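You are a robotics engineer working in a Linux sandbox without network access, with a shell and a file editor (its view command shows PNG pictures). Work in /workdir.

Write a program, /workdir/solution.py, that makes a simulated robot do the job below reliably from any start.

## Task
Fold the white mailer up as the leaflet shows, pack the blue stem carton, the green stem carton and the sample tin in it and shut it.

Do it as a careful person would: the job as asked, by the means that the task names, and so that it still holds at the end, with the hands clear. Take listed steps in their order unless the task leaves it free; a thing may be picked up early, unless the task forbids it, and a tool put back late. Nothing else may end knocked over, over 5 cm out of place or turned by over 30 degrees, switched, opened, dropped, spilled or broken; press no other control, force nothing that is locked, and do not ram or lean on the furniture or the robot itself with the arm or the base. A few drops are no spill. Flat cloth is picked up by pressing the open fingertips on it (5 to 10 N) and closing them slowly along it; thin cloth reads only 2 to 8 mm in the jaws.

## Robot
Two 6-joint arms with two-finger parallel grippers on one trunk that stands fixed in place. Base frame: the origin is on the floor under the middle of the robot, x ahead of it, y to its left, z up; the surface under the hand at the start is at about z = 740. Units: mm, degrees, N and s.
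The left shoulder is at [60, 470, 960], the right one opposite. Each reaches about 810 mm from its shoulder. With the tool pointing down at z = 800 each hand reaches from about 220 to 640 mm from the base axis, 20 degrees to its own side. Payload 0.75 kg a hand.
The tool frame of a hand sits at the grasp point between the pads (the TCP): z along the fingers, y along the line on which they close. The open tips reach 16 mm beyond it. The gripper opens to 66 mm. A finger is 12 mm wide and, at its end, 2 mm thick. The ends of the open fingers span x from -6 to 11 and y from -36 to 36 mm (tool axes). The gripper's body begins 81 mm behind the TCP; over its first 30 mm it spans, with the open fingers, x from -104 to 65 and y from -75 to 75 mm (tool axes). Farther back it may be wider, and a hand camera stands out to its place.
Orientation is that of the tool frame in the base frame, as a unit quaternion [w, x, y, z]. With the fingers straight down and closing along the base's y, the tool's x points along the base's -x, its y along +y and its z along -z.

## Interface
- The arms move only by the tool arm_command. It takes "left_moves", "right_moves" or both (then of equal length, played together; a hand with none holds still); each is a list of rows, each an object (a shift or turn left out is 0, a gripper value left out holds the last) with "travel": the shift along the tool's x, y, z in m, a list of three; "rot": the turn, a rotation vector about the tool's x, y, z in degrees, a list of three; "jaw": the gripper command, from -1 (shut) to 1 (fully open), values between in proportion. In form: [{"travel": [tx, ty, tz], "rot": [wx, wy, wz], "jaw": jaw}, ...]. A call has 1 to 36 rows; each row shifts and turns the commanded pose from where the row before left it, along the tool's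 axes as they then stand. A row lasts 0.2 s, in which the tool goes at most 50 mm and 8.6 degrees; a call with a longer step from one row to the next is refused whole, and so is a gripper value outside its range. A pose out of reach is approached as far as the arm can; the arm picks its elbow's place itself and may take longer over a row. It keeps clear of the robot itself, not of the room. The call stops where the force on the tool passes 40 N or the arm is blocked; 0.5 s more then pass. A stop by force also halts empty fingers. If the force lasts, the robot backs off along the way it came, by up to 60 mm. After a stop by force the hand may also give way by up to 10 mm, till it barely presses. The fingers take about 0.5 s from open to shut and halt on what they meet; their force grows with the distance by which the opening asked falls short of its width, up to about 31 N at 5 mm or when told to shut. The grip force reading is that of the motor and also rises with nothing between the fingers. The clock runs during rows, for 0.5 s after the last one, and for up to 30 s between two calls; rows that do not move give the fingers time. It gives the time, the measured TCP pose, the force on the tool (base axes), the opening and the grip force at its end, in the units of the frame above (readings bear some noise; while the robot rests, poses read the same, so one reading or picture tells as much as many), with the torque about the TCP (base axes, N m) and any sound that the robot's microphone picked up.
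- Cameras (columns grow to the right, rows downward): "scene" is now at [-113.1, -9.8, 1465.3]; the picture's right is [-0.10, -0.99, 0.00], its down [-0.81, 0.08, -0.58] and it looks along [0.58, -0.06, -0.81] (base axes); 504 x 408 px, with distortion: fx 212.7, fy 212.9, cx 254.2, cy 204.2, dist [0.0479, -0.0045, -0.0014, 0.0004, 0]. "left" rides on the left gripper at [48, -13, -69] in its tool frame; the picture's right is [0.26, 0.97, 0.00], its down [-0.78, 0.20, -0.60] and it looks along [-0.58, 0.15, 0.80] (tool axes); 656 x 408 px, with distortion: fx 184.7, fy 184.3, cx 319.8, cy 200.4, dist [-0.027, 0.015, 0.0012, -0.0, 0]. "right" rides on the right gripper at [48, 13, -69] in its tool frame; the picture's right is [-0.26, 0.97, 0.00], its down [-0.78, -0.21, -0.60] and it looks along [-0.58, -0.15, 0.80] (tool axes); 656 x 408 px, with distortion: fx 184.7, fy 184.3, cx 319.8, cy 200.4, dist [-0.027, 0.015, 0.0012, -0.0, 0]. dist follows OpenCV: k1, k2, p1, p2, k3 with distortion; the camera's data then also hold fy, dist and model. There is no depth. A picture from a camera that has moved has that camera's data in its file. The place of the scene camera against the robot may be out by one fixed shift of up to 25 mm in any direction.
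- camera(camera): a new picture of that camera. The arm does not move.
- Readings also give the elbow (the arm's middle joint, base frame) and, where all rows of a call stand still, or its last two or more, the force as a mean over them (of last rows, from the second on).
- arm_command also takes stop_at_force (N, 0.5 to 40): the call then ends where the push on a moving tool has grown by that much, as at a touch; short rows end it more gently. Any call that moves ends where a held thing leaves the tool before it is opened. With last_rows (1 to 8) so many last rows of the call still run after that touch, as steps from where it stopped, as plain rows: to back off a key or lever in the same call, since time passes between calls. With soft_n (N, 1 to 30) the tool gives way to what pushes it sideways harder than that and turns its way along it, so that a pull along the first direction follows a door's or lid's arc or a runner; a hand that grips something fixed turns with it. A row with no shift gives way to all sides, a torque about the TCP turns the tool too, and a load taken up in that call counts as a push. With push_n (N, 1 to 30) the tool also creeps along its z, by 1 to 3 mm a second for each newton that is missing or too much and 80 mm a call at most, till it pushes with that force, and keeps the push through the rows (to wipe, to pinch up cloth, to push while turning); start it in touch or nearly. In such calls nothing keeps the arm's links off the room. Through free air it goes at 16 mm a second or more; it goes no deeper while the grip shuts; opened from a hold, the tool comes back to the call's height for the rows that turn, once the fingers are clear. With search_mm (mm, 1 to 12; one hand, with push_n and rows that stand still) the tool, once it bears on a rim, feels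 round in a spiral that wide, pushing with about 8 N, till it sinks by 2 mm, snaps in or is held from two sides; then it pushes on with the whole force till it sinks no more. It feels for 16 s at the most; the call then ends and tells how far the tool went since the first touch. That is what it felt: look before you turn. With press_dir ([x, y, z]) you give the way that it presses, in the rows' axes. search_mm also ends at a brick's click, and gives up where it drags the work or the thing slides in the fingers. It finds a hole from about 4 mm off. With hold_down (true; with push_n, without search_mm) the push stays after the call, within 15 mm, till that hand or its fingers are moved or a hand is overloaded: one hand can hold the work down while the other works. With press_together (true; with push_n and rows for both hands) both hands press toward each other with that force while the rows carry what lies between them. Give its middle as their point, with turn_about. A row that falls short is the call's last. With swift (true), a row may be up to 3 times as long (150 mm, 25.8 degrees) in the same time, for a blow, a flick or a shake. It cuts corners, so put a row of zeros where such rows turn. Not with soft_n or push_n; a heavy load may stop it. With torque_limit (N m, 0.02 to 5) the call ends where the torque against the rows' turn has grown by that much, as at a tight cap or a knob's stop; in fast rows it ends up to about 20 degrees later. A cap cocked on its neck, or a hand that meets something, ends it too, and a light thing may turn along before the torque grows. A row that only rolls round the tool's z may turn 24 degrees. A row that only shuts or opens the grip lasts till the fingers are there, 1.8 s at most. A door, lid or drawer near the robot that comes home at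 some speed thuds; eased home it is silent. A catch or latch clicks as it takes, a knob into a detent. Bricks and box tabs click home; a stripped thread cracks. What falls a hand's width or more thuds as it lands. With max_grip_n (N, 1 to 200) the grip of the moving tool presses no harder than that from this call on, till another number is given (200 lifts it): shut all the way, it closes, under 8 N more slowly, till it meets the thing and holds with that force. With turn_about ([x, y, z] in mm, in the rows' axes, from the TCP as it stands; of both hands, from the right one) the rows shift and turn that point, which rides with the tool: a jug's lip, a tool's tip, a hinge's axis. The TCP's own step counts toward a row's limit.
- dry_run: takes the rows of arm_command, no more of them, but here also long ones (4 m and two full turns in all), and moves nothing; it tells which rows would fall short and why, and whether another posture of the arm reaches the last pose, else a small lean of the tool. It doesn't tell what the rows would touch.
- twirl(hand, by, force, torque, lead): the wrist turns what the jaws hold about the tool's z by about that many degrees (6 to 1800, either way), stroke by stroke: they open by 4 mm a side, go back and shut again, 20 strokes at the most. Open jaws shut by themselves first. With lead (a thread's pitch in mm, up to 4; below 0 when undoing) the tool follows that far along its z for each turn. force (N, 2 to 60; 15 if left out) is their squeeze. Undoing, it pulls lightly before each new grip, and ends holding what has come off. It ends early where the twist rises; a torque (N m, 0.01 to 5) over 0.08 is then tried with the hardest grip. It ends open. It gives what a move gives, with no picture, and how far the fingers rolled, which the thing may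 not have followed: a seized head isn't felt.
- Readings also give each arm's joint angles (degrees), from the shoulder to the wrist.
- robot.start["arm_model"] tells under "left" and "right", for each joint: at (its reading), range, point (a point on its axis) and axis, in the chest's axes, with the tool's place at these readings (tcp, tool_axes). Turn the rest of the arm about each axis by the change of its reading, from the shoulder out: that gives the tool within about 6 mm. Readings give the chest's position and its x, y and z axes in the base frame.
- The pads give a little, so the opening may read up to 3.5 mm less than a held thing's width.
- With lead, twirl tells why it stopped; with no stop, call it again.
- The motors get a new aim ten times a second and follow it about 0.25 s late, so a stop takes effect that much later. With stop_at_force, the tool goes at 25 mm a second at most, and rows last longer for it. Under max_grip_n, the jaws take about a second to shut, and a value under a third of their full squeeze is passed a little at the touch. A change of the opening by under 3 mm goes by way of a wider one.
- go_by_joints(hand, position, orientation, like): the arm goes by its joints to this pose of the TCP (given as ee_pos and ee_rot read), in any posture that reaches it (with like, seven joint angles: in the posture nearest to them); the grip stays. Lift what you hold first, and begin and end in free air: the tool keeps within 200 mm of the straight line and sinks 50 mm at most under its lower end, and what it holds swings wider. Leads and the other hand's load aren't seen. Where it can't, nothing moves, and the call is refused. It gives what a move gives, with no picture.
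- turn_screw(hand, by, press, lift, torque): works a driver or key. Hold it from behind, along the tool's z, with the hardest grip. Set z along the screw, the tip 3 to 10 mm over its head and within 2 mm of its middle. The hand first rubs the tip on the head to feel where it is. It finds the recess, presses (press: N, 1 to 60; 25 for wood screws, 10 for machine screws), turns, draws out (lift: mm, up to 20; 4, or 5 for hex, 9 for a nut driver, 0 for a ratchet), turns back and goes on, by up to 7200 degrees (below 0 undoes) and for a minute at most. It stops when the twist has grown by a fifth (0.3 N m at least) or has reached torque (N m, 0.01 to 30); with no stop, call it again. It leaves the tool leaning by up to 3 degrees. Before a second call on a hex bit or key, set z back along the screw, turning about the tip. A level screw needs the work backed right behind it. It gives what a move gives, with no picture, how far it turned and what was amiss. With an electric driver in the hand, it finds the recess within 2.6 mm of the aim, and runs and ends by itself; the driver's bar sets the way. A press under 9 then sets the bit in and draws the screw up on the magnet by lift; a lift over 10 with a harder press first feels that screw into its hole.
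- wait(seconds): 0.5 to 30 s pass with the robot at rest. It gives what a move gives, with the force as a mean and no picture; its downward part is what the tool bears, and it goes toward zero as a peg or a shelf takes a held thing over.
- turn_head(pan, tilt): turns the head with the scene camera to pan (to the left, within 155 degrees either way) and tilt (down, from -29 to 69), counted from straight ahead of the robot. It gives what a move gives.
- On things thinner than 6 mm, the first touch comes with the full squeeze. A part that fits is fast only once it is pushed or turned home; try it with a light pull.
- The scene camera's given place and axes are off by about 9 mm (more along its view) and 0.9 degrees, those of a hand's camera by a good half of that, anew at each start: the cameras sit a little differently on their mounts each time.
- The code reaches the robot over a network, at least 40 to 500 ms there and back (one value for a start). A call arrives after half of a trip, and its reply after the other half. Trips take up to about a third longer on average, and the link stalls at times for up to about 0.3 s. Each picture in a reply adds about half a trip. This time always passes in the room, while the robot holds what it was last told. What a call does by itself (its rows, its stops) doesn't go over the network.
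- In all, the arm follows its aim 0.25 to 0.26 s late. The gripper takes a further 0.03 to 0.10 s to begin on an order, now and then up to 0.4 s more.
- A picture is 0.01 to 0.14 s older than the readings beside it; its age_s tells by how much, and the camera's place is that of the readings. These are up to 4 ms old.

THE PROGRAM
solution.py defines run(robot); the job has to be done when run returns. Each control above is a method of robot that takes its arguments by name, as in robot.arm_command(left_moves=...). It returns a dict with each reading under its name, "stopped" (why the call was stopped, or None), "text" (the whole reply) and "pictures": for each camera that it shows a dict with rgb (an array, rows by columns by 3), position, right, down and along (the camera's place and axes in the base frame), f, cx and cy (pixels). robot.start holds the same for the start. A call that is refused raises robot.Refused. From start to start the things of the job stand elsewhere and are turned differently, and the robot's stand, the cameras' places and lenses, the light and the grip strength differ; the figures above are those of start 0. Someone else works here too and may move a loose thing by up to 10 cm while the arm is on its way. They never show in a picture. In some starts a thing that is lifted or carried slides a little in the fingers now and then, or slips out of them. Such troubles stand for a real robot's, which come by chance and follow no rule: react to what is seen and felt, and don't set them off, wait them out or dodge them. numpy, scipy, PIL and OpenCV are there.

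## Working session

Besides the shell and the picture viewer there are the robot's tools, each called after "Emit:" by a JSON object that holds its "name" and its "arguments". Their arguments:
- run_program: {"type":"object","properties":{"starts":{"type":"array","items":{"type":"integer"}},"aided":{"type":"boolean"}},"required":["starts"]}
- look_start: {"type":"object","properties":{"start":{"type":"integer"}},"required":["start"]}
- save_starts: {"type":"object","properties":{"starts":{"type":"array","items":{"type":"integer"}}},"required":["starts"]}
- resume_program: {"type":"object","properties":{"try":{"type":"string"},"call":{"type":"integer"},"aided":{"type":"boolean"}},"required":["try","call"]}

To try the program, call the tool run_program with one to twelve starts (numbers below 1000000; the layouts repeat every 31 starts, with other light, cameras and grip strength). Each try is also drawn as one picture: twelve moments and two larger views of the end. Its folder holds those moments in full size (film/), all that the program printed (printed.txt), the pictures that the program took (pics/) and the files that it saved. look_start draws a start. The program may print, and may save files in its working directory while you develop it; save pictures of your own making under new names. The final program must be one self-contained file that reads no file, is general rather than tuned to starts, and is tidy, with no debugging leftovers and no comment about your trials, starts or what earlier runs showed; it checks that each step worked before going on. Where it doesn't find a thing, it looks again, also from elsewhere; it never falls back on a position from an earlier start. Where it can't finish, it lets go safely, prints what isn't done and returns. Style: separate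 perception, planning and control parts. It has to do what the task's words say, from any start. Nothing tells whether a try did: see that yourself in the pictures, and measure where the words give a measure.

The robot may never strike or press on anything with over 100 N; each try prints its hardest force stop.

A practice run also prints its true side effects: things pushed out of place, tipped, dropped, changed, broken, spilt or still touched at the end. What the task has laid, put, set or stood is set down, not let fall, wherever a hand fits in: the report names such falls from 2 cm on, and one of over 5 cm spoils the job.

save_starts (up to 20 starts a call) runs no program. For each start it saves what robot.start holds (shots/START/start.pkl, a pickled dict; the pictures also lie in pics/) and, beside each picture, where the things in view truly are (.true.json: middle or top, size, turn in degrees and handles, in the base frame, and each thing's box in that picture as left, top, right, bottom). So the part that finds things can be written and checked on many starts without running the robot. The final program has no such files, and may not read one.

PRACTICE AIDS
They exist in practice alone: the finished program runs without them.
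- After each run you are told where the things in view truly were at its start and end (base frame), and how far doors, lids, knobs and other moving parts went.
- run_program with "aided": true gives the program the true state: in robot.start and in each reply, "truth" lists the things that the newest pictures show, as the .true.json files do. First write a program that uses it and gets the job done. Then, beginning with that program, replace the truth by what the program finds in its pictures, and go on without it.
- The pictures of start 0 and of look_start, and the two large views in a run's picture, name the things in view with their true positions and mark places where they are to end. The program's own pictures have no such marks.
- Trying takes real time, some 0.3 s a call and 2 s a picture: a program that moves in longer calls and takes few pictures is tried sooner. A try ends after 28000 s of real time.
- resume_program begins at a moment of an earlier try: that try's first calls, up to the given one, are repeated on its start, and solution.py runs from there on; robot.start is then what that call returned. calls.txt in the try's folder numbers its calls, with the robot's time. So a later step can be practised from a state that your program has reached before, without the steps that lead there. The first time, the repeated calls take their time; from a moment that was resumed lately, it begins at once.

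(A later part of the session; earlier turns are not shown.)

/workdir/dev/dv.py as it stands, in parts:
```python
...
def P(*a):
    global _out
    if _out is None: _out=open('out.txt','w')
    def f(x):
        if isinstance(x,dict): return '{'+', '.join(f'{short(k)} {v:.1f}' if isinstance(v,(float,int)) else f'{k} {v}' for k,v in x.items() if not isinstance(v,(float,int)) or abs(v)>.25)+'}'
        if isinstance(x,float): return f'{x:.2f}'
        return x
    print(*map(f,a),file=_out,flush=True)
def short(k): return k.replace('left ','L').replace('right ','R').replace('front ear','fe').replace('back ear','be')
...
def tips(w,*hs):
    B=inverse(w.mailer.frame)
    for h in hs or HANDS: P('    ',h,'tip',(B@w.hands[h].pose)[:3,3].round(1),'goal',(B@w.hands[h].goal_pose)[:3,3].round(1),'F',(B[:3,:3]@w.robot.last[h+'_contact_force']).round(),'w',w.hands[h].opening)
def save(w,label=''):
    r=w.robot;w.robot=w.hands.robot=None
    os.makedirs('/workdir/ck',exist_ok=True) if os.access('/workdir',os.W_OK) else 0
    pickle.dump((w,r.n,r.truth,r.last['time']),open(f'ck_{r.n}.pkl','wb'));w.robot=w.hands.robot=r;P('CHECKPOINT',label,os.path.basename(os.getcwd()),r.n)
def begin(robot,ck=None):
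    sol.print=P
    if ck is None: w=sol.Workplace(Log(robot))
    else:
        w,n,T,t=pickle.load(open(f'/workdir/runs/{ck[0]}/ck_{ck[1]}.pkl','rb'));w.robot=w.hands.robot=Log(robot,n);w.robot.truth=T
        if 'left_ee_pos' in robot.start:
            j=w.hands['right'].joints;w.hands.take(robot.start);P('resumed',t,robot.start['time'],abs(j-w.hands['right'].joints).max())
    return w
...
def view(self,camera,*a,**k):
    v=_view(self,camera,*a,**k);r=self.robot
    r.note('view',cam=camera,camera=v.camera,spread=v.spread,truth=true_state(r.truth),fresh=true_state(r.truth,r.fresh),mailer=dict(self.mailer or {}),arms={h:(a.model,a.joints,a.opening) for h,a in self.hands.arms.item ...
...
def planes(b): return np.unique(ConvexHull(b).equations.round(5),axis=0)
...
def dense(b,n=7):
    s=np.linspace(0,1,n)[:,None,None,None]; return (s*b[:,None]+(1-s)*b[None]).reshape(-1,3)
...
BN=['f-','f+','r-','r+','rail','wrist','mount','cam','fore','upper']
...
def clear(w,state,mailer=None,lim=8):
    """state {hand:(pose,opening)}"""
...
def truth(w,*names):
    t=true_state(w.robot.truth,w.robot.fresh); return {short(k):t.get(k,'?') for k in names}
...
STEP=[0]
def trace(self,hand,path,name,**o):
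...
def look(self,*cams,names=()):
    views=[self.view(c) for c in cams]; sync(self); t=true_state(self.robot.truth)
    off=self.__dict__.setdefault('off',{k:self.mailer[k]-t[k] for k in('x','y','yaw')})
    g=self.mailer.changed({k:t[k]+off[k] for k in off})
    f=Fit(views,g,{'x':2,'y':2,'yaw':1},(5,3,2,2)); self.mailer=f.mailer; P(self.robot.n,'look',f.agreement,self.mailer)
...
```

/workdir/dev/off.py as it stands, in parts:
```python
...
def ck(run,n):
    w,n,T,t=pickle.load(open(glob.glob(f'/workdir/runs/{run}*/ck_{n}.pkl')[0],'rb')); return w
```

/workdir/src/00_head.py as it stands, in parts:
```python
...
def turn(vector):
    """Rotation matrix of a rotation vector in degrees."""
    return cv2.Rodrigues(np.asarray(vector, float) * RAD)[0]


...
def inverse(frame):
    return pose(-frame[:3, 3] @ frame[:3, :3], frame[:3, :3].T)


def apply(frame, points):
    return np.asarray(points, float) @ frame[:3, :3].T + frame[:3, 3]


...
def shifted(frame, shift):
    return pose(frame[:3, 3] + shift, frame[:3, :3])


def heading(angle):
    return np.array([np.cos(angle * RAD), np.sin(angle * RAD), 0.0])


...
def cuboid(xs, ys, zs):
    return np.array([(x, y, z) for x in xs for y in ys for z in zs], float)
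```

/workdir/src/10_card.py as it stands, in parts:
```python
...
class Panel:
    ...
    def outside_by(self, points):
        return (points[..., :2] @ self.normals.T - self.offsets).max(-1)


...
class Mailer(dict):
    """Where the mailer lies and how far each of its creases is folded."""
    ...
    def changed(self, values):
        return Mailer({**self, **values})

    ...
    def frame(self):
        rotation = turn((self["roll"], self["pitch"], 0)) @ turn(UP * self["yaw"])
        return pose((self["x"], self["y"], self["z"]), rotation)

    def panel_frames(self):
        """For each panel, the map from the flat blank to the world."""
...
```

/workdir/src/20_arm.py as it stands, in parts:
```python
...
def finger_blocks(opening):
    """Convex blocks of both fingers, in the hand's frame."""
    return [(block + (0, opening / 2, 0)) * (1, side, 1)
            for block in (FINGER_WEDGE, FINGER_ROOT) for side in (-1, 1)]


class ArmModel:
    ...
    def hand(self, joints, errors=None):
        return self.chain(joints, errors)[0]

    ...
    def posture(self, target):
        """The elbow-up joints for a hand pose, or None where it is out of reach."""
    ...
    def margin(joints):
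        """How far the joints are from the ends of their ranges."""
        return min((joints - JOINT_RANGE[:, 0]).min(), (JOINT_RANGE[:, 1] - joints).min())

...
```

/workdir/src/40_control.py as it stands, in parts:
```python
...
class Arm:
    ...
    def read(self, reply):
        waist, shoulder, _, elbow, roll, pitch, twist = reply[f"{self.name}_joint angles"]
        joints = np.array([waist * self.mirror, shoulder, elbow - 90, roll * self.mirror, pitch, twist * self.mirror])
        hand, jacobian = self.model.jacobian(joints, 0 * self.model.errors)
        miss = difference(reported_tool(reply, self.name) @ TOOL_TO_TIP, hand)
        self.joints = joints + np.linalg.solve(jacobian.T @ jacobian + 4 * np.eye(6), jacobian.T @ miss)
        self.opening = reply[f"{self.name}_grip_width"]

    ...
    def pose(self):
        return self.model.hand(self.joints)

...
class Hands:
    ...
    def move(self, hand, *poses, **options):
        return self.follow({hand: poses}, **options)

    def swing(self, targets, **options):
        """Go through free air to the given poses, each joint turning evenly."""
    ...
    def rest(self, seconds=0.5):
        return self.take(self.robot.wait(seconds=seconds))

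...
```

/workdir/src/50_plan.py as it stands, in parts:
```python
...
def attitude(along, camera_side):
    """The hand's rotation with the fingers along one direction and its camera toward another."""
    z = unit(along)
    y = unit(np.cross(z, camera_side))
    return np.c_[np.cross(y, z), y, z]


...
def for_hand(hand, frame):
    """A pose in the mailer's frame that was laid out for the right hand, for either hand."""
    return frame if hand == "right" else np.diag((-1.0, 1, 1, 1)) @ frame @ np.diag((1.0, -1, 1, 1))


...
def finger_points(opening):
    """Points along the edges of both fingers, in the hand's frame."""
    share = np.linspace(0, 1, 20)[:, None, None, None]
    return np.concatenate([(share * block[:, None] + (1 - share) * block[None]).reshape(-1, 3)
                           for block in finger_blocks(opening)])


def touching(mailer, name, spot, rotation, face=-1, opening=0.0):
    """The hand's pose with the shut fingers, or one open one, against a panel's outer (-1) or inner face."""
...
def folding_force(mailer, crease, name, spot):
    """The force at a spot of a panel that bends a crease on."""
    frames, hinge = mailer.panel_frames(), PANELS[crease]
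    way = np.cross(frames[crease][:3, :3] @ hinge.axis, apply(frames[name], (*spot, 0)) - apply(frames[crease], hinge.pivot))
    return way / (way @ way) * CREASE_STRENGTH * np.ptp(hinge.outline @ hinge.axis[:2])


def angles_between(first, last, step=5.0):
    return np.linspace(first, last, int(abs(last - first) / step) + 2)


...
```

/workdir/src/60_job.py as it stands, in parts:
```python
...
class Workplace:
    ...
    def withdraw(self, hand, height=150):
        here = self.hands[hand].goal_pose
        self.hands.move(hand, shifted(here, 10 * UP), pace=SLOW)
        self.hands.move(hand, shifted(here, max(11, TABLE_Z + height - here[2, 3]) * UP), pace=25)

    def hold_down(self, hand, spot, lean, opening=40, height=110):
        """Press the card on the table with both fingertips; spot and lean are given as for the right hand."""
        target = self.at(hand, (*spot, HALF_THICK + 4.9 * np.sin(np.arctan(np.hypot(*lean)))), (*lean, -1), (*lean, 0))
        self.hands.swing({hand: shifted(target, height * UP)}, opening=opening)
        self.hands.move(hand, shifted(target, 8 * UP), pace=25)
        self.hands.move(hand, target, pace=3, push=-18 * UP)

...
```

```bash
cd /workdir && cat src/30_vision.py && cat dev/off.py dev/mont.py && ls runs | tail -5 && ls runs/035_start14 runs/035_start14/film
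```

```text
# ======================================================================
# Perception: pictures, and the mailer's edges in them
# ======================================================================


def reported_camera(picture):
    left, _, right = np.linalg.svd(np.c_[picture["right"], picture["down"], picture["along"]])
    return pose(picture["position"], left @ right)


class View:
    """A picture with its camera's place and a mask of what the robot hides."""

    def __init__(self, picture, camera, spread):
        self.rgb = np.asarray(picture["rgb"])
        self.shade = np.log(gaussian_filter(self.rgb.mean(2), 0.6) + 40)
        self.focal = np.array([picture["f"], picture.get("fy", picture["f"])])
        self.centre = np.array([picture["cx"], picture["cy"]])
        self.distortion = np.array(picture.get("dist", np.zeros(5)), float)
        self.camera, self.reported = camera, reported_camera(picture)
        self.spread = np.repeat(spread, 3).astype(float)
        self.robot_depth = np.full(self.shade.shape, np.inf, np.float32)

    def with_shade(self, shade):
        other = copy.copy(self)
        other.shade = shade
        return other

    def pixels(self, points, camera=None):
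        local = apply(inverse(self.camera if camera is None else camera), points)
        depth = np.maximum(local[..., 2], np.hypot(local[..., 0], local[..., 1]) / 2.6 + 1e-6)
        x, y = local[..., 0] / depth, local[..., 1] / depth
        k1, k2, p1, p2, k3 = self.distortion
        r2 = x * x + y * y
        radial = 1 + r2 * (k1 + r2 * (k2 + r2 * k3))
        return np.stack([x * radial + 2 * p1 * x * y + p2 * (r2 + 2 * x * x),
                         y * radial + 2 * p2 * x * y + p1 * (r2 + 2 * y * y)], -1) * self.focal + self.centre

    def hide(self, blocks, margin=3):
        """Note convex blocks of the robot that may stand in front of things."""
        share = np.linspace(0, 1, 9)[:, None, None, None]
        for block in blocks:
            points = (share * block[:, None] + (1 - share) * block[None]).reshape(-1, 3)
            local = apply(inverse(self.camera), points)
            ahead = local[:, 2] > 1
            if ahead.sum() < 3:
                continue
            hull = cv2.convexHull(np.round(self.pixels(points[ahead])).astype(np.int32))
            cover = cv2.fillConvexPoly(np.zeros(self.shade.shape, np.uint8), hull, 1)
            cover = cv2.polylines(cover, [hull], True, 1, 2 * margin) > 0
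            self.robot_depth[cover] = np.minimum(self.robot_depth[cover], np.linalg.norm(local[ahead], axis=1).min())

    def shows(self, points, camera=None):
        """Which points lie in the picture and not behind the robot."""
        camera = self.camera if camera is None else camera
        column, row = np.moveaxis(np.round(self.pixels(points, camera)).astype(int), -1, 0)
        height, width = self.shade.shape
        inside = (column > 2) & (column < width - 3) & (row > 2) & (row < height - 3)
        depth = self.robot_depth[row.clip(0, height - 1), column.clip(0, width - 1)]
        return inside & (np.linalg.norm(points - camera[:3, 3], axis=-1) < depth)

    def across(self, points, along, outward, camera=None):
        """Pixels of edge points, and the edges' outward normals in the picture."""
        pixels = self.pixels(points, camera)
        normals = unit(self.pixels(points + along, camera) - pixels)[:, ::-1] * (1, -1)
        flip = np.sign(((self.pixels(points + outward, camera) - pixels) * normals).sum(1))
        return pixels, normals * flip[:, None]


def sample(image, pixels):
    return map_coordinates(image, [pixels[..., 1], pixels[..., 0]], order=1, mode="nearest")


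def outline_samples(outline, spacing):
    """Points along a closed anticlockwise outline, with their tangents and outward normals."""
    points, tangents = [], []
    for start, end in zip(outline, np.roll(outline, -1, 0)):
        count = max(1, round(np.linalg.norm(end - start) / spacing))
        points += [start + (end - start) * (index + 0.5) / count for index in range(count)]
        tangents += [unit(end - start)] * count
    points, tangents = (np.pad(np.array(part), ((0, 0), (0, 1))) for part in (points, tangents))
    return points, tangents, np.cross(tangents, UP)


class CardEdges:
    """Sample points on the cut edges and creases of all panels."""

    def __init__(self, spacing=3.5):
        parts = []
        for index, (name, panel) in enumerate(PANELS.items()):
            joined = [other for key, other in PANELS.items() if key == panel.parent or other.parent == name]
            for outline in [panel.outline] + (SLOTS if name == "floor" else []):
                points, along, outward = outline_samples(outline, spacing)
                crease = np.any([other.outside_by(points + 0.5 * outward) < 0 for other in joined], 0)
                parts.append((points, along, outward, crease, np.full(len(points), index)))
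        self.points, self.along, self.outward, self.crease, self.panel = map(np.concatenate, zip(*parts))
        self.moved_by = np.zeros((len(PANELS), len(CREASES)), bool)
        for index, name in enumerate(PANELS):
            while name != "floor":
                self.moved_by[index, CREASES.index(name)] = True
                name = PANELS[name].parent

    def seen(self, frames, view, camera):
        """The samples that a camera sees, on the faces turned toward it."""
        own = np.array(list(frames.values()))[self.panel]
        along, outward, points = (np.einsum("nij,nj->ni", own[:, :3, :3], part)
                                  for part in (self.along, self.outward, self.points))
        points = points + own[:, :3, 3]
        facing = (unit(camera[:3, 3] - points) * own[:, :3, 2]).sum(1)
        points = points + own[:, :3, 2] * (HALF_THICK * np.sign(facing))[:, None]
        index = np.flatnonzero(view.shows(points, camera) & (np.abs(facing) > 0.12) & ~self.crease)
        index = index[~behind_card(frames, camera[:3, 3], points[index], self.panel[index])]
        return index, points[index], along[index], outward[index]


def behind_card(frames, eye, points, own_panel=-1):
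    """Which points a panel of the mailer hides from the eye."""
    hidden = np.zeros(len(points), bool)
    for index, (name, frame) in enumerate(frames.items()):
        start, ends = apply(inverse(frame), eye), apply(inverse(frame), points)
        crossing = np.flatnonzero((ends[:, 2] * start[2] < 0) & (own_panel != index))
        hits = start + (ends[crossing] - start) * (start[2] / (start[2] - ends[crossing, 2]))[:, None]
        hidden[crossing] |= PANELS[name].outside_by(hits) < 1.0
    return hidden


EDGES = CardEdges()


def find_steps(view, pixels, normals, reach):
    """Along each normal, the offset and strength of the best step from light to dark."""
    pitch = 0.25 if reach < 5 else 0.5
    offsets = np.arange(-reach - 1, reach + 1.01, pitch)
    profiles = np.exp(sample(view.shade, pixels[:, None] + normals[:, None] * offsets[:, None]))
    slopes = -gaussian_filter1d(profiles, 0.5 / pitch, axis=1, order=1, mode="nearest") / pitch
    slopes /= profiles.max(1, keepdims=True)
    peaks = np.zeros_like(slopes)
    peaks[:, 1:-1] = slopes[:, 1:-1] * (slopes[:, 1:-1] >= np.maximum(slopes[:, :-2], slopes[:, 2:]))
    best = (np.sqrt(peaks.clip(0, 0.12)) * np.exp(-0.4 * (offsets / reach) ** 2)).argmax(1)
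    return offsets[best], peaks[np.arange(len(best)), best]


def pull_on_points(view, camera, points, normals):
    """How far each pixel moves along its normal when its point moves along x, y and z."""
    pixels = view.pixels(points, camera)
    return np.stack([((view.pixels(points + 0.1 * axis, camera) - pixels) * normals).sum(1) * 10
                     for axis in np.eye(3)], 1)


class Fit:
    """The mailer's model, and the cameras' places, drawn onto the edges in some views."""

    def __init__(self, views, guess, spread, reaches=(10, 7, 5, 3, 2, 2)):
        self.views, self.mailer = views, Mailer(guess)
        self.camera_steps = np.zeros((len(views), 6))
        self.guess = np.array([guess[name] for name in FREEDOMS])
        spreads = [[spread.get(name, 1e-3) for name in FREEDOMS]] + [view.spread for view in views]
        self.prior = np.concatenate(spreads) ** -2.0
        for reach in reaches:
            self.improve(reach)

    @property
    def cameras(self):
        return [nudged(view.camera, step) for view, step in zip(self.views, self.camera_steps)]

    def improve(self, reach):
        count = len(FREEDOMS)
        values = np.array([self.mailer[name] for name in FREEDOMS])
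        self.information = np.diag(self.prior)
        gradient = -self.prior * np.r_[values - self.guess, self.camera_steps.ravel()]
        frames = self.mailer.panel_frames()
        pivots = np.array([apply(frames[name], PANELS[name].pivot) for name in CREASES])
        axes = np.array([frames[name][:3, :3] @ PANELS[name].axis for name in CREASES])
        self.expected, self.found = np.zeros((2, len(PANELS)))
        for number, (view, camera) in enumerate(zip(self.views, self.cameras)):
            index, points, along, outward = EDGES.seen(frames, view, camera)
            if len(index) == 0:
                continue
            pixels, normals = view.across(points, along, outward, camera)
            offsets, strength = find_steps(view, pixels, normals, reach)
            pull = pull_on_points(view, camera, points, normals)
            rows = np.zeros((len(index), len(self.prior)))
            rows[:, :6] = np.c_[pull, np.cross(points - frames["floor"][:3, 3], pull)]
            swing = np.einsum("nkj,nj->nk", np.cross(axes, points[:, None] - pivots), pull)
            rows[:, 6:count] = swing * EDGES.moved_by[EDGES.panel[index]]
            rows[:, 3:count] *= RAD
            first = count + 6 * number
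            rows[:, first:first + 6] = -np.c_[pull, np.cross(points - camera[:3, 3], pull) * RAD]
            scale = max(0.5, reach / 3)
            weights = np.clip(strength / 0.05, 0, 1) / (1 + (offsets / scale) ** 2) ** 2 / (2 * scale) ** 2
            self.information += rows.T @ (rows * weights[:, None])
            gradient += rows.T @ (weights * offsets)
            self.expected += np.bincount(EDGES.panel[index], minlength=len(PANELS))
            self.found += np.bincount(EDGES.panel[index], (strength > 0.02) & (np.abs(offsets) < 1.3), len(PANELS))
        step = np.linalg.solve(self.information, gradient)
        self.mailer = Mailer(zip(FREEDOMS, values + step[:count]))
        self.camera_steps += step[count:].reshape(-1, 6)

    @property
    def agreement(self):
        """The share of the edges in view that lie where the model has them."""
        return self.found.sum() / max(self.expected.sum(), 1)


def slopes_of(image, blur):
    """The image's gradient, with strong edges levelled off."""
    slopes = np.array([gaussian_filter(image, blur, order=order) for order in ((0, 1), (1, 0))]) * blur
    return slopes / (np.hypot(*slopes) + 0.04)


def find_flat_blank(view):
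    """Search the whole table for the outline of the flat blank."""
    cell, half = 4.0, 75
    xs, ys = np.arange(-100, 950, cell), np.arange(-800, 650, cell)
    grid = np.stack([*np.meshgrid(xs, ys), np.full((len(ys), len(xs)), TABLE_Z)], -1)
    slopes = (slopes_of(sample(view.shade, view.pixels(grid)), 1.5) * view.shows(grid)).astype(np.float32)
    beside = EDGES.points + 5 * EDGES.outward
    free = np.all([panel.outside_by(beside) > 0 for panel in PANELS.values()], 0)
    found = []
    for yaw in np.arange(-180, 180, 3.0):
        cells = np.round(EDGES.points[free] @ turn(UP * yaw).T / cell).astype(int) + half
        pattern = np.zeros((2, 2 * half + 1, 2 * half + 1), np.float32)
        pattern[:, cells[:, 1], cells[:, 0]] = -(EDGES.outward[free] @ turn(UP * yaw).T)[:, :2].T
        score = sum(cv2.matchTemplate(slope, part, cv2.TM_CCORR) for slope, part in zip(slopes, pattern))
        row, column = np.unravel_index(score.argmax(), score.shape)
        found.append((score.max() / np.hypot(*pattern).sum(), xs[column + half], ys[row + half], yaw))
    _, x, y, yaw = max(found)
    return Fit([view], Mailer({"x": x, "y": y, "yaw": yaw}), {"x": 50, "y": 50, "yaw": 10}, (5, 4, 3, 2, 2))


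def locate_camera(view, mailer):
    """Find where a hand's camera truly is from the flat blank that it sees."""
    _, points, along, outward = EDGES.seen(mailer.panel_frames(), view, view.camera)
    slopes = slopes_of(view.shade, 2.5) * np.isinf(view.robot_depth)
    _, normals = view.across(points, along, outward)
    angles = np.arange(-2.5 * view.spread[3], 2.51 * view.spread[3], 1.25)

    def score(step):
        pixels = view.pixels(points[::2], nudged(view.camera, step))
        return -sum(sample(slope, pixels) @ normal for slope, normal in zip(slopes, normals[::2].T))

    view.camera = nudged(view.camera, max((np.r_[0, 0, 0, view.camera[:3, :3] @ lean]
                                           for lean in cuboid(angles, angles, (-6, -3, 0, 3, 6))), key=score))
    view.spread = np.repeat((20.0, 5.0), 3)
    return Fit([view], mailer, {}, (14, 10, 8, 6, 4, 3, 2, 2))


def locate_fingers(views, mount, opening):
    """Find a camera's place on its hand from the outline of the open fingertips."""
    near, far = np.array([4.85, 0, 0]), np.array([-4.85, 0, 0])
    edges = [(near, near + (7.2, 11.9, -30), (1, 1, 0.5)), (far, far + (-10.7, 2.8, -30), (-1, -1, 0)),
             (near, far, (0, -1, 1))]
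    samples = [((start + (end - start) * share + (0, opening / 2, 0)) * (1, side, 1),
                unit(end - start) * (1, side, 1), np.multiply(outward, (1, side, 1)))
               for start, end, outward in edges for side in (-1, 1) for share in np.linspace(0.15, 0.85, 10)]
    points, along, outward = map(np.array, zip(*samples))
    view = views[0].with_shade(np.percentile([other.shade for other in views], 80, axis=0))
    slopes = slopes_of(view.shade, 2.0)
    _, normals = view.across(points, along, -outward, mount)
    shifts = cuboid(*[np.arange(-15, 15.1, 1.0)] * 3)
    pixels = view.pixels(points - shifts[:, None], mount)
    scores = -sum(sample(slope, pixels) @ normal for slope, normal in zip(slopes, normals.T))
    step = np.r_[shifts[scores.argmax()], 0, 0, 0]
    prior = np.repeat((20.0, 1.0), 3) ** -2
    for reach in (4, 3, 2, 2):
        camera = nudged(mount, step)
        pixels, normals = view.across(points, along, -outward, camera)
        offsets, strength = find_steps(view, pixels, normals, reach)
        pull = pull_on_points(view, camera, points, normals)
        rows = -np.c_[pull, np.cross(points - camera[:3, 3], pull) * RAD]
        weights = np.clip(strength / 0.05, 0, 1) / (1 + offsets ** 2) ** 2
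        information = rows.T @ (rows * weights[:, None]) + np.diag(prior)
        step += np.linalg.solve(information, rows.T @ (weights * offsets) - prior * step)
    return nudged(mount, step), information, weights.mean()


class Calibration:
    """Learns both arms' errors from where their cameras were found to be."""

    def __init__(self, models, mailer):
        self.models, self.mailer, self.first_guess = models, mailer, mailer
        self.sightings, self.mounts = [], {}

    @staticmethod
    def weight(information, floor):
        covariance = np.linalg.inv(information) + np.diag(np.repeat(floor, 3) ** 2)
        return np.linalg.cholesky(np.linalg.inv(covariance)).T

    def add_sighting(self, hand, joints, fit):
        on_blank = inverse(fit.mailer.frame) @ fit.cameras[0]
        self.sightings.append((hand, joints, on_blank, self.weight(fit.information[-6:, -6:], (0.3, 0.08))))

    def add_mount(self, hand, mount, information):
        self.mounts[hand] = mount, self.weight(information, (0.1, 0.02))

    def unpack(self, values):
        place = {name: self.first_guess[name] + value for name, value in zip(("x", "y", "yaw"), values)}
        return self.first_guess.changed(place), dict(zip(HANDS, values[3:].reshape(2, -1)))

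    def misfit(self, values):
        mailer, errors = self.unpack(values)
        frame = mailer.frame
        parts = [values[:3] / (20, 20, 3)] + [errors[hand] / ArmModel.ERROR_SPREAD for hand in HANDS]
        parts += [weight @ difference(self.models[hand].mount(errors[hand]), mount)
                  for hand, (mount, weight) in self.mounts.items()]
        parts += [weight @ difference(self.models[hand].camera(joints, errors[hand]), frame @ on_blank)
                  for hand, joints, on_blank, weight in self.sightings]
        return np.concatenate(parts)

    def solve(self):
        """Update the arms' models and the blank's place; give each sighting's misfit."""
        place = [self.mailer[name] - self.first_guess[name] for name in ("x", "y", "yaw")]
        values = np.concatenate([place] + [self.models[hand].errors for hand in HANDS])
        for tolerance in (np.inf, 6, 3):
            misfit = self.misfit(values)
            rows = np.array([self.misfit(values + 0.01 * axis) - misfit for axis in np.eye(len(values))]).T * 100
            weights = 1 / np.sqrt(1 + (misfit / tolerance) ** 2)
            values -= np.linalg.lstsq(rows * weights[:, None], misfit * weights, rcond=None)[0]
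        self.mailer, errors = self.unpack(values)
        for hand in HANDS:
            self.models[hand].errors = errors[hand]
        return np.sqrt((self.misfit(values)[-6 * len(self.sightings):].reshape(-1, 6) ** 2).mean(1))
"""offline: w from a checkpoint"""
import sys; sys.path.insert(0,'/workdir/dev')
from dv import *
def ck(run,n):
    w,n,T,t=pickle.load(open(glob.glob(f'/workdir/runs/{run}*/ck_{n}.pkl')[0],'rb')); return w
import sys,glob,os
from PIL import Image,ImageDraw
def mont(files,cols=2,scale=1.0,out='/workdir/pics/m.png',gamma=1.0):
    ims=[]
    for f in files:
        im=Image.open(f).convert('RGB')
        if f.endswith('left.png') or f.endswith('right.png'): im=im.rotate(180)
        if gamma!=1: im=im.point(lambda v:255*(v/255)**gamma)
        im=im.resize((int(im.width*scale),int(im.height*scale)),Image.LANCZOS)
        ImageDraw.Draw(im).text((3,3),os.path.basename(f),fill=(255,255,0)); ims.append(im)
    w=max(i.width for i in ims);h=max(i.height for i in ims)
    W=Image.new('RGB',(w*min(cols,len(ims)),h*((len(ims)+cols-1)//cols)))
    for i,im in enumerate(ims): W.paste(im,((i%cols)*w,(i//cols)*h))
    W.save(out)
if __name__=='__main__':
    mont(sys.argv[4:],int(sys.argv[1]),float(sys.argv[2]),gamma=float(sys.argv[3]))
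031_start14
032_start14
033_start14
034_start14
035_start14
runs/035_start14:
calls.txt
ck_117.pkl
ck_139.pkl
ck_156.pkl
ck_179.pkl
film
film.png
log.pkl
out.txt
pics
printed.txt
solution.py

runs/035_start14/film:
00_191s.png
01_206s.png
02_218s.png
03_243s.png
04_256s.png
05_272s.png
06_277s.png
07_295s.png
08_314s.png
09_351s.png
10_353s.png
11_356s.png
```

```bash
cd /workdir && cat runs/035_start14/out.txt | cut -c1-260; ls runs/035_start14/pics | tail -4; ls start0 start0/pics
```

```text
resumed 190.90 191.00 0.06
     left tip [-6.2  3.3  3.4] goal [-5.   5.   3.7] F [-5. -3. 23.] w 40.00
98 look 0.98 {x 392.0, y -10.7, z 741.5, yaw -91.0, Rtop 0.3}
102 Rbe/back 4 0 e[0,2,5] @ 394.00 -14.00 -90.00 0
106 look 0.98 {x 393.6, y -10.3, z 741.5, yaw -89.9, Rbe 4.2}
109 look 0.99 {x 393.8, y -10.4, z 741.5, yaw -90.0, Rbe 4.2}
113 Rbe/back 35 0 e[4,1,2] @ 394.00 -14.00 -90.00 0
117 look 0.96 {x 393.7, y -10.2, z 741.5, yaw -89.9, Rbe 12.0}
CHECKPOINT  035_start14 117
125 Rbe/back 12 0 e[1,0,0] | 23 0 e[2,-1,-1] | 33 1 e[8,2,-2] | 34 3 e[10,5,-3] @ 395.00 -14.00 -90.00 0
l.f--floor -0; l.f+-floor -0; l.rail-lid 5; l.rail-Lwing 5; l.cam-lid 6; r.f--back -0; r.f--Rbe -2; r.r--Rbe -3; r.r--Rwing 4; r.mount-Rwing 3; l.cam-r.f+ 14
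131 Rbe/back 34 8 e[9,5,-5] | 35 20 e[11,4,-6] | 34 36 e[11,4,-5] | 34 50 e[11,5,-5] | 33 66 e[11,5,-4] | 31 83 e[10,4,-4] @ 394.00 -14.00 -90.00 0
134 Rbe/back 27 48 e[3,3,3] @ 394.00 -14.00 -90.00 0
137 look 0.97 {x 394.2, y -10.7, z 741.5, yaw -89.6, back 41.9, lid 0.4, tuck -0.9, Rbe 16.3}
CHECKPOINT  035_start14 139
     left tip [-12.6   0.    4.5] goal [-10.   -0.    4.4] F [-6. -3. 19.] w 40.00
148 look 0.96 {x 393.7, y -9.8, z 741.5, yaw -89.5, back 41.4, lid -0.4, tuck -0.9, Rbe 16.3}
152 Rfe/front 7 0 e[2,-1,2] @ 394.00 -13.00 -90.00 0
156 look 0.98 {x 393.7, y -9.6, z 741.5, yaw -89.6, back 41.3, lid -0.4, tuck -0.9, Rfe 7.2, Rbe 16.3}
CHECKPOINT  035_start14 156
165 Rfe/front 10 0 e[1,0,0] | 23 0 e[2,-1,-1] | 30 4 e[4,1,-2] | 31 9 e[3,1,-3] @ 394.00 -13.00 -90.00 0
l.f--floor 1; l.f+-floor 0; l.r+-front -1; l.r+-Lfe 7; l.rail-front 6; l.rail-Lfe 4; r.f--front 0; r.f--Rfe -2; r.r--Rfe 5; r.mount-Rbe -3
171 Rfe/front 32 19 e[3,3,-3] | 33 36 e[3,4,-1] | 34 52 e[3,5,-2] | 34 67 e[3,4,-3] | 34 81 e[3,4,-3] | 33 94 e[3,2,-4] @ 394.00 -13.00 -90.00 0
174 Rfe/front 21 56 e[2,-2,0] @ 394.00 -13.00 -90.00 0
177 look 0.88 {x 394.2, y -10.0, z 741.5, yaw -89.3, front 52.9, back 41.3, lid -0.4, tuck -0.9, Rfe 17.4, Rbe 16.3}
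CHECKPOINT  035_start14 179
210_right.json
210_right.png
211_scene.json
211_scene.png
start0:
pics

start0/pics:
000_left.json
000_left.png
000_right.json
000_right.png
000_scene.json
000_scene.png
```

View /workdir/runs/035_start14/film/11_356s.png

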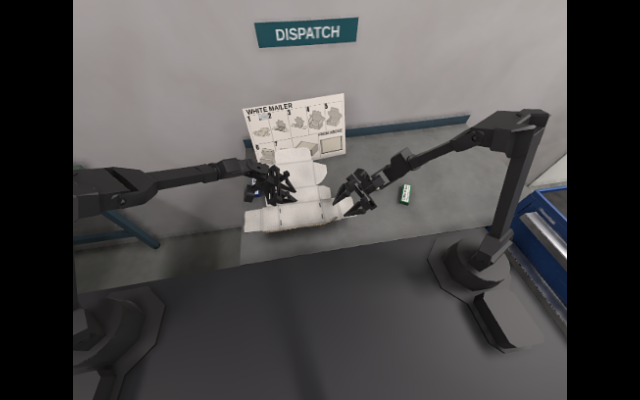

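```bash
cd /workdir && cat > dev/opt.py <<'E'
"""offline stance search"""
from off import *
from functools import lru_cache
W=ck('035',179)
def canon(x=392,y=-10,yaw=-90,**k): return Mailer({'x':x,'y':y,'yaw':yaw}).changed({LONG[a]:b for a,b in k.items()})
LONG={short(k):k for k in FREEDOMS}
Q={}
for i_,(n_,p_) in enumerate(PANELS.items()):
    lo,hi=p_.outline.min(0),p_.outline.max(0); g=cuboid(np.arange(lo[0]+3,hi[0],7),np.arange(lo[1]+3,hi[1],7),[0])
    Q[n_]=np.r_[g[p_.outside_by(g)<0],EDGES.points[EDGES.panel==i_]]
QI=np.cumsum([0]+[len(q) for q in Q.values()])[:-1]; PN=[short(n) for n in PANELS]
@lru_cache(None)
def geo(op):
    bl=finger_blocks(op)+HAND_BODY; pl=[planes(b) for b in bl]
    return bl,np.concatenate(pl).astype(np.float32),np.cumsum([0]+[len(p) for p in pl])[:-1],np.unique(np.concatenate([dense(b,4) for b in bl]).round(),axis=0)
_c={}
def cardpts(M):
    k=tuple(M.values())
    if k not in _c:
        if len(_c)>300: _c.clear()
        _c[k]=np.concatenate([apply(f,Q[n]) for n,f in M.panel_frames().items()])
    return _c[k]
def dist(T,op,pts):
    _,pl,ix,_=geo(op); return np.maximum.reduceat(pl[:,:3]@apply(inverse(T),pts).astype(np.float32).T+pl[:,3:],ix,0)
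def terms(M,state):
    """state {hand:(pose,opening,allowed short panel names for fingers[, ignored panels])}"""
    t={}
    for h,(T,op,ok,*ign) in state.items():
        op=round(op); m=W.hands[h].model; s=h[0]
        wrist=apply(T,(-3,0,-216)); t[s+'.span']=(572-np.linalg.norm(wrist-m.shoulder))*.7
        j=m.posture(T)
        if j is None: t[s+'.reach']=-60+min(0,t[s+'.span'])
        else: t[s+'.joint']=m.margin(j)-3; t[s+'.pitch']=j[4]-12; t[s+'.roll']=112-abs(j[3])
        bl,_,_,pts=geo(op); p=apply(T,pts)
        t[s+'.table']=min(apply(T,b)[:,2].min() for b in bl[2:])-TABLE_Z
        t[s+'.platform']=np.maximum(p[:,0]-200,p[:,2]-833).min()-8
        d=np.minimum.reduceat(dist(T,op,cardpts(M)),QI,1)-1.5
        for k,n in enumerate(PN):
            if ign and n in ign[0]: continue
            c=d[:,k].copy(); c[:2]=99 if n in ok else c[:2]*2+2
            t[f'{s}.{BN[c.argmin()]}-{n}']=c.min()
    if len(state)==2:
        (A,a,*_),(B,b,*_)=state['left'],state['right']; a,b=round(a),round(b)
        t['hands']=min(dist(A,a,apply(B,geo(b)[3])).min(),dist(B,b,apply(A,geo(a)[3])).min())-12
    return t
def worst(cases):
    t={}
    for i,(M,st) in enumerate(cases):
        for k,v in terms(M,st).items():
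            if v<t.get(k,(1e9,))[0]: t[k]=(v,i)
    return t
def show(cases,n=7): return '; '.join(f'{k}@{i} {v:.0f}' for k,(v,i) in sorted(worst(cases).items(),key=lambda x:x[1])[:n] if v<20)
def score(cases,soft=4.):
    v=np.array([v for v,_ in worst(cases).values()]); return -soft*np.log(np.exp(-np.clip(v,-200,30)/soft).sum())
def search(make,bounds,n=500,seed=0,bonus=lambda **p:0,starts=2):
    names=list(bounds); lo,hi=np.array([bounds[k] for k in names],float).T; r=np.random.default_rng(seed)
    def f(x):
        p=dict(zip(names,x))
        try: return score(make(**p))+bonus(**p)
        except ValueError: return -999
    X=r.uniform(lo,hi,(n//3,len(lo))); S=np.array([f(x) for x in X])
    for i in np.argsort(-S)[:starts]:
        x,s,sg=X[i],S[i],.15
        for k in range(n//2):
            y=np.clip(x+r.normal(size=len(x))*sg*(hi-lo)*(r.random(len(x))<.6),lo,hi); v=f(y)
            if v>s: x,s,sg=y,v,min(.25,sg*1.4)
            else: sg=max(.015,sg*.95)
        p=dict(zip(names,x)); print(f'{s:.1f}',' '.join(f'{k}={v:.0f}' for k,v in p.items()),'|',show(make(**p)),flush=True)
def lean(hand,tilt,toward,camera):
    """hand leans by tilt toward heading `toward` (mailer frame, as for right hand); camera heading before leaning"""
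    R=turn(np.cross(UP,heading(toward))*tilt)@attitude(-UP,heading(camera))
    return for_hand(hand,pose(rotation=R))[:3,:3]
def holder(M,hand,x,y,R,op):
    pts=finger_points(op)@R.T
    return M.frame@pose((x,y,HALF_THICK-pts[:,2].min()),R)
E
cat > /tmp/a.py <<'E'
import sys; sys.path.insert(0,'/workdir/dev')
from opt import *
import time; t0=time.time()
def make(hx,hy,ht,hd,px,pt,pd,pc,turnby):
    out=[]
    for a in (50,90,120,150):
        M=canon(front=a,back=50); Rh=lean('left',ht,hd,hd+180); R=turn((-(a-50)/100*turnby,0,0))@lean('right',pt,pd,pc)
        out.append((M,{'left':(holder(M,'left',hx,hy,Rh,30),30,['floor']),'right':(touching(M,'front',(px,-104),R),0,['front'])}))
    return out
search(make,dict(hx=(-40,10),hy=(10,38),ht=(0,50),hd=(-60,90),px=(20,70),pt=(20,52),pd=(-120,0),pc=(90,270),turnby=(0,80)),n=400,bonus=lambda hx,px,**k:-.05*(px-hx))
print(time.time()-t0)
E
python3 /tmp/a.py
```

```text
-6.3 hx=7 hy=35 ht=31 hd=-0 px=46 pt=26 pd=-5 pc=159 turnby=4 | hands@3 3; l.f+-front@3 3; l.rail-lid@0 4; l.r--back@0 4; r.platform@0 6; r.r+-Rfe@0 6; l.rail-Lwing@0 7
-6.8 hx=-9 hy=27 ht=23 hd=19 px=57 pt=29 pd=0 pc=238 turnby=9 | l.f+-front@3 2; l.rail-lid@0 4; r.platform@0 4; l.r+-front@2 6; l.r--back@0 6; r.r--Rfe@0 7; r.pitch@0 8
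8.507218360900879
```

```bash
cd /workdir && cat > /tmp/a.py <<'E'
import sys; sys.path.insert(0,'/workdir/dev')
from opt import *
for X,a0 in ((392,50),(392,65),(340,55)):
  def make(hx,hy,ht,hd,hc,px0,px,pt,pd,pc,turnby):
    out=[]
    for a in (a0,95,120,135,148):
        M=canon(x=X,back=a,front=0); Rh=lean('left',ht,hd,hc); R=turn((min(1,(a-a0)/50)*turnby,0,0))@lean('right',pt,pd,pc)
        out.append((M,{'left':(holder(M,'left',hx,hy,Rh,40),40,['floor','Louter','Ltop','Linner','front']),'right':(touching(M,'back',(px0 if a==a0 else px,106),R),0,['back','lid'])}))
    return out
  print(X,a0)
  search(make,dict(hx=(-200,-40),hy=(-30,10),ht=(0,55),hd=(-60,60),hc=(90,270),px0=(0,72),px=(-20,70),pt=(20,55),pd=(0,90),pc=(90,270),turnby=(0,80)),n=700,bonus=lambda hx,px,**k:-.08*(px-hx))
E
python3 /tmp/a.py
```

```text
392 50
-25.2 hx=-41 hy=7 ht=3 hd=-56 hc=189 px0=63 px=1 pt=55 pd=26 pc=195 turnby=9 | l.rail-lid@3 -16; r.rail-Rwing@0 -16; l.f--back@2 -14; l.f+-lid@4 -14; l.rail-tuck@3 -10; hands@4 -10; l.mount-Lwing@2 -10
-27.9 hx=-40 hy=-12 ht=41 hd=-60 hc=97 px0=55 px=27 pt=34 pd=16 pc=195 turnby=13 | r.rail-Rwing@1 -17; r.rail-lid@1 -16; l.rail-lid@4 -15; l.rail-Lwing@4 -15; l.rail-tuck@4 -14; r.r+-lid@0 -13; r.cam-tuck@1 -9
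392 65
-23.8 hx=-40 hy=-19 ht=40 hd=-21 hc=172 px0=62 px=-14 pt=21 pd=27 pc=270 turnby=2 | l.rail-Lwing@2 -17; r.f--Rwing@0 -15; r.r+-lid@0 -13; l.f--lid@3 -13; l.f--back@4 -11; r.span@1 -10; r.rail-tuck@0 -9
-25.5 hx=-40 hy=-6 ht=31 hd=-44 hc=260 px0=20 px=-20 pt=45 pd=2 pc=213 turnby=1 | l.rail-Lwing@3 -17; l.rail-lid@3 -17; r.rail-Rwing@2 -16; r.rail-lid@2 -16; l.cam-lid@4 -15; l.mount-Lwing@2 -15; l.cam-tuck@4 -12
340 55
-24.3 hx=-40 hy=6 ht=41 hd=-50 hc=209 px0=46 px=-20 pt=39 pd=36 pc=207 turnby=24 | r.rail-Rwing@0 -17; r.rail-lid@1 -17; l.rail-Lwing@3 -17; l.rail-lid@3 -16; r.cam-tuck@1 -9; r.rail-tuck@2 -9; l.rail-tuck@2 -8
-27.1 hx=-40 hy=-27 ht=28 hd=-36 hc=181 px0=67 px=7 pt=29 pd=58 pc=179 turnby=18 | r.rail-lid@1 -17; r.rail-tuck@1 -17; l.rail-Lwing@2 -16; l.rail-tuck@4 -16; l.rail-lid@3 -16; r.rail-Rwing@0 -13; l.r+-lid@4 -9
```

```bash
cd /workdir && python3 - <<'E'
import re
s=open('dev/opt.py').read()
s=s.replace("d=np.minimum.reduceat(dist(T,op,cardpts(M)),QI,1)-1.5","D=dist(T,op,cardpts(M)); d=np.minimum.reduceat(D,QI,1)-1.5-3*np.sqrt(np.add.reduceat(D<0,QI,1))")
s=s.replace("v=np.array([v for v,_ in worst(cases).values()]); return -soft*np.log(np.exp(-np.clip(v,-200,30)/soft).sum())","v=np.array([v for c in cases for v in terms(*c).values()]); return -(soft*np.logaddexp(0,(6-v)/soft)).sum()/len(cases)*2")
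s=s.replace("soft=4.","soft=3.")
open('dev/opt.py','w').write(s)
E
cat > /tmp/a.py <<'E'
import sys; sys.path.insert(0,'/workdir/dev')
from opt import *
def hold(hx,hy,ht,hd,hc):
    return [(M,{'left':(holder(M,'left',hx,hy,lean('left',ht,hd,hc),40),40,['floor','Louter','Ltop','Linner','front'])}) for M in [canon(back=a,front=F) for a in (55,95,120,135,148)]]
for F in (0,85):
    search(hold,dict(hx=(-200,-40),hy=(-30,10),ht=(0,55),hd=(-60,60),hc=(90,270)),n=600,bonus=lambda hx,**k:.15*hx)
for X,a0 in ((392,50),(392,65),(340,55)):
  def make(px0,px,pt,pd,pc,turnby):
    out=[]
    for a in (a0,95,120,148):
        M=canon(x=X,back=a,front=0); R=turn((min(1,(a-a0)/50)*turnby,0,0))@lean('right',pt,pd,pc)
        out.append((M,{'right':(touching(M,'back',(px0 if a==a0 else px,106),R),0,['back'])}))
    return out
  print(X,a0)
  search(make,dict(px0=(0,78),px=(-40,70),pt=(20,60),pd=(0,90),pc=(90,300),turnby=(0,80)),n=700,bonus=lambda px,**k:-.08*px)
E
python3 /tmp/a.py
```

```text
-22.8 hx=-139 hy=-16 ht=41 hd=6 hc=127 | l.r+-Lwing@3 4; l.r--Linner@0 14
-22.5 hx=-143 hy=-1 ht=45 hd=4 hc=270 | l.r--Lwing@3 11; l.f--Lbe@4 12; l.r+-Linner@0 14; l.rail-Lwing@1 17; l.table@0 20
-22.1 hx=-137 hy=-12 ht=42 hd=16 hc=140 | l.r+-Lwing@3 7; l.r--Linner@0 13; l.cam-Lwing@1 14; l.f+-Lwing@4 18
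-22.5 hx=-143 hy=-1 ht=45 hd=4 hc=270 | l.r--Lwing@3 11; l.f--Lbe@4 12; l.r+-Linner@0 14; l.rail-Lwing@1 17; l.table@0 20
392 50
-41.9 px0=72 px=70 pt=60 pd=24 pc=286 turnby=0 | r.f+-Rwing@0 -38; r.r+-Rwing@1 0; r.joint@0 2; r.f+-Rbe@0 4; r.f+-lid@1 5; r.r--Rbe@3 5; r.f--Rbe@1 6
-42.4 px0=72 px=70 pt=56 pd=25 pc=293 turnby=0 | r.f+-Rwing@0 -39; r.r+-Rwing@1 -1; r.joint@0 3; r.f+-Rbe@0 4; r.f+-lid@1 4; r.f--Rbe@2 7; r.r+-lid@0 7
392 65
-26.1 px0=75 px=61 pt=60 pd=33 pc=111 turnby=8 | r.f--Rwing@0 -17; r.joint@0 2; r.f--Rbe@0 4; r.span@0 4; r.f--lid@1 6; r.mount-Rwing@1 7; r.r+-Rbe@3 8
-35.2 px0=71 px=70 pt=57 pd=29 pc=296 turnby=1 | r.r+-Rwing@0 -30; r.joint@0 4; r.f+-Rbe@0 5; r.f+-lid@1 6; r.span@0 8; r.r--Rbe@3 8; r.f--Rbe@2 8
340 55
-32.2 px0=78 px=13 pt=60 pd=41 pc=275 turnby=2 | r.r+-Rwing@0 -28; r.cam-Rwing@1 0; r.joint@0 3; r.f+-Rbe@0 3; r.cam-lid@1 5; r.r--back@1 8; r.r--Rwing@2 9
-25.9 px0=72 px=50 pt=60 pd=41 pc=130 turnby=8 | r.r--Rwing@0 -24; r.joint@0 4; r.f--Rbe@0 5; r.r--lid@0 6; r.f--lid@1 7; r.rail-tuck@0 10; r.span@0 13
```

```bash
cd /workdir && cat > /tmp/a.py <<'E'
import sys; sys.path.insert(0,'/workdir/dev')
from opt import *
def H(M): return (holder(M,'left',-145,0,lean('left',42,0,180),40),40,['Louter','Ltop','Linner'])
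for b,l,t,d in ((40,0,52,-20),(55,0,48,-15),(70,8,42,-10),(90,12,32,0),(100,15,25,0)):
    M=canon(back=b,lid=l,front=53); R=M.frame[:3,:3]@lean('right',t,d,180)
    e=apply(M.panel_frames()['tuck'],(30,279.2,-1.5)); T=pose(e+R[:,2]*28+M.frame[:3,1]*13,R)
    print(b,apply(inverse(M.frame),T[:3,3]),W.hands['right'].model.posture(T),show([(M,{'left':H(M),'right':(T,0,[])})]))
for b,l,n,r in ((110,15,'tuck',180),(120,12,'lid',150),(132,8,'lid',110),(142,3,'lid',75),(148,0,'back',57)):
    M=canon(back=b,lid=l,front=53); T=touching(M,n,(10,54+r),lean('right',22,20,180))
    print(b,apply(inverse(M.frame),T[:3,3]),W.hands['right'].model.posture(T),show([(M,{'left':H(M),'right':(T,0,[n])})]))
def make(px,pt,pd,pc,turnby):
    out=[]
    for a in (50,90,120,150):
        M=canon(front=a,back=85); R=turn((-(a-50)/100*turnby,0,0))@lean('right',pt,pd,pc)
        out.append((M,{'left':H(M),'right':(touching(M,'front',(px,-108),R),0,['front'])}))
    return out
search(make,dict(px=(-70,-25),pt=(0,52),pd=(-120,0),pc=(90,270),turnby=(0,50)),n=400,bonus=lambda px,**k:-.05*(px))
E
python3 /tmp/a.py
```

```text
40 [  9.27 248.02 126.37] [ 28.27  65.39 -59.25  43.42  49.5   97.73] r.f--tuck@0 -34; r.span@0 -18; r.joint@0 1; l.table@0 7
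55 [  9.9  202.78 164.88] [ 30.04  53.19 -44.87  41.66  52.   100.64] r.f--tuck@0 -27; r.span@0 -6; l.table@0 7; r.joint@0 13
70 [ 11.55 126.99 196.74] [ 34.35  38.79 -27.23  36.83  52.79 106.5 ] r.f--tuck@0 -19; l.table@0 7; r.span@0 17
90 [ 15.16  34.74 198.22] [ 41.18  29.32 -15.46  28.21  57.5  117.92] r.f--tuck@0 -1; l.table@0 7; l.cam-Lwing@0 16
100 [ 18.17 -11.13 184.3 ] [ 46.7   25.66  -9.15  20.23  56.89 126.24] r.f--tuck@0 -0; l.table@0 7; l.cam-Lwing@0 15
110 [ 10.   -31.63 157.16] [ 47.93  31.27 -14.1   21.65  64.23 128.08] l.table@0 7; r.r--tuck@0 8; l.cam-Lwing@0 14; r.f--lid@0 16
120 [ 10.   -32.95 121.7 ] [ 48.02  33.53 -10.85  22.75  59.08 125.86] l.table@0 7; r.r--tuck@0 10; l.cam-Lwing@0 14
132 [ 10.   -21.78  79.87] [ 47.04  38.43 -11.02  24.08  55.07 122.67] l.table@0 7; r.r--lid@0 15; l.cam-Lwing@0 19
142 [10.   -3.37 48.68] [ 45.51  43.72 -14.41  24.82  53.89 120.19] l.table@0 7; r.f+-back@0 16; r.r--lid@0 19; l.f--Lbe@0 20
148 [10.    7.59 33.3 ] [ 44.63  46.71 -16.96  25.05  53.8  119.1 ] l.table@0 7; r.f--lid@0 8; l.f--Lbe@0 17; l.r+-Lwing@0 19; r.joint@0 19
-2.0 px=-44 pt=12 pd=-22 pc=90 turnby=0 | l.table@0 7; r.platform@0 11; r.cam-lid@3 13; r.joint@3 14; r.span@3 15; l.f+-Lfe@3 16; r.cam-Lwing@3 18
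-2.4 px=-42 pt=12 pd=-50 pc=184 turnby=0 | l.table@0 7; r.rail-lid@3 11; r.platform@0 11; r.joint@0 14; r.span@3 15; r.rail-Lwing@3 16; l.f+-Lfe@3 16
```

```bash
cd /workdir && cat >> src/50_plan.py <<'E'


def leaning(hand, tilt, toward=0.0, camera=180.0):
    """A hand's rotation in the mailer's frame; headings are given as for the right hand."""
    rotation = turn(np.cross(UP, heading(toward)) * tilt) @ attitude(-UP, heading(camera))
    return for_hand(hand, pose(rotation=rotation))[:3, :3]
E
cat > solution.py <<'E'
import sys; sys.path.insert(0,'/workdir/dev')
from dv import *
@main
def run(robot):
    w=begin(robot,('035_start14',179)); H=w.hands
    w.hold_down('left',(145,0),(-.85,0),height=60); tips(w,'left')
    M=w.mailer; B=M.frame
    def hook(b,l,t,d,gap=15,depth=26):
        m=M.changed({'back':b,'lid':l}); R=B[:3,:3]@leaning('right',t,d)
        return pose(apply(m.panel_frames()['tuck'],(48,279.2,-1.5))+R[:,2]*depth+B[:3,1]*gap,R)
    b=M['back']
    H.swing({'right':shifted(hook(b,0,55,-15,30),45*UP)},opening=0)
    H.move('right',hook(b,0,55,-15,30))
    STEP[0]=1
    path=[hook(55,5,48,-12,19),hook(70,8,42,-8,17),hook(90,12,32,0)]
    path+=[touching(M.changed({'back':b,'lid':l}),n,(10,54+r),leaning('right',22,20)) for b,l,n,r in ((110,15,'tuck',180),(120,12,'lid',150),(132,8,'lid',110),(141,3,'lid',75),(145,0,'back',57))]
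    w.trace('right',path,'tuck',pace=7,push=[0*UP]*4+[-1*UP,-2*UP,-4*UP,-5*UP])
    for t in (1,4,25): H.rest(t); w.view('scene'); P(truth(w,'back','lid')); tips(w,'right')
    STEP[0]=0
    w.trace('right',path[::-1][1:-2],'tuck',pace=15)
    g=H['right'].goal_pose; H.move('right',shifted(g,-90*g[:3,2])); w.look('right','scene')
    save(w)
    M=w.mailer; B=M.frame
    R=leaning('right',12,-50)
    def arc(A): return [touching(M.changed({'front':a}),'front',(-42,-108),R) for a in A]
    def force(A): return [folding_force(M.changed({'front':a}),'front','front',(-42,-108))*np.clip((a-60)/40,0,1) for a in A]
    P([apply(inverse(B),p[:3,3]).round() for p in arc((45,50,60,70,80,90,100,120,145))])
    H.swing({'right':shifted(arc([45])[0],100*UP)}); H.move('right',*arc([45]))
    STEP[0]=3; A=angles_between(55,145)
    w.trace('right',arc(A),'front',pace=3,push=force(A))
    H.rest(4)
    STEP[0]=0
    w.trace('right',arc(angles_between(145,65)),'front',pace=6)
    w.withdraw('right',110); w.look('right','scene')
    H.rest(30); w.look('right')
    save(w)
E
```

```text
(no output)
```

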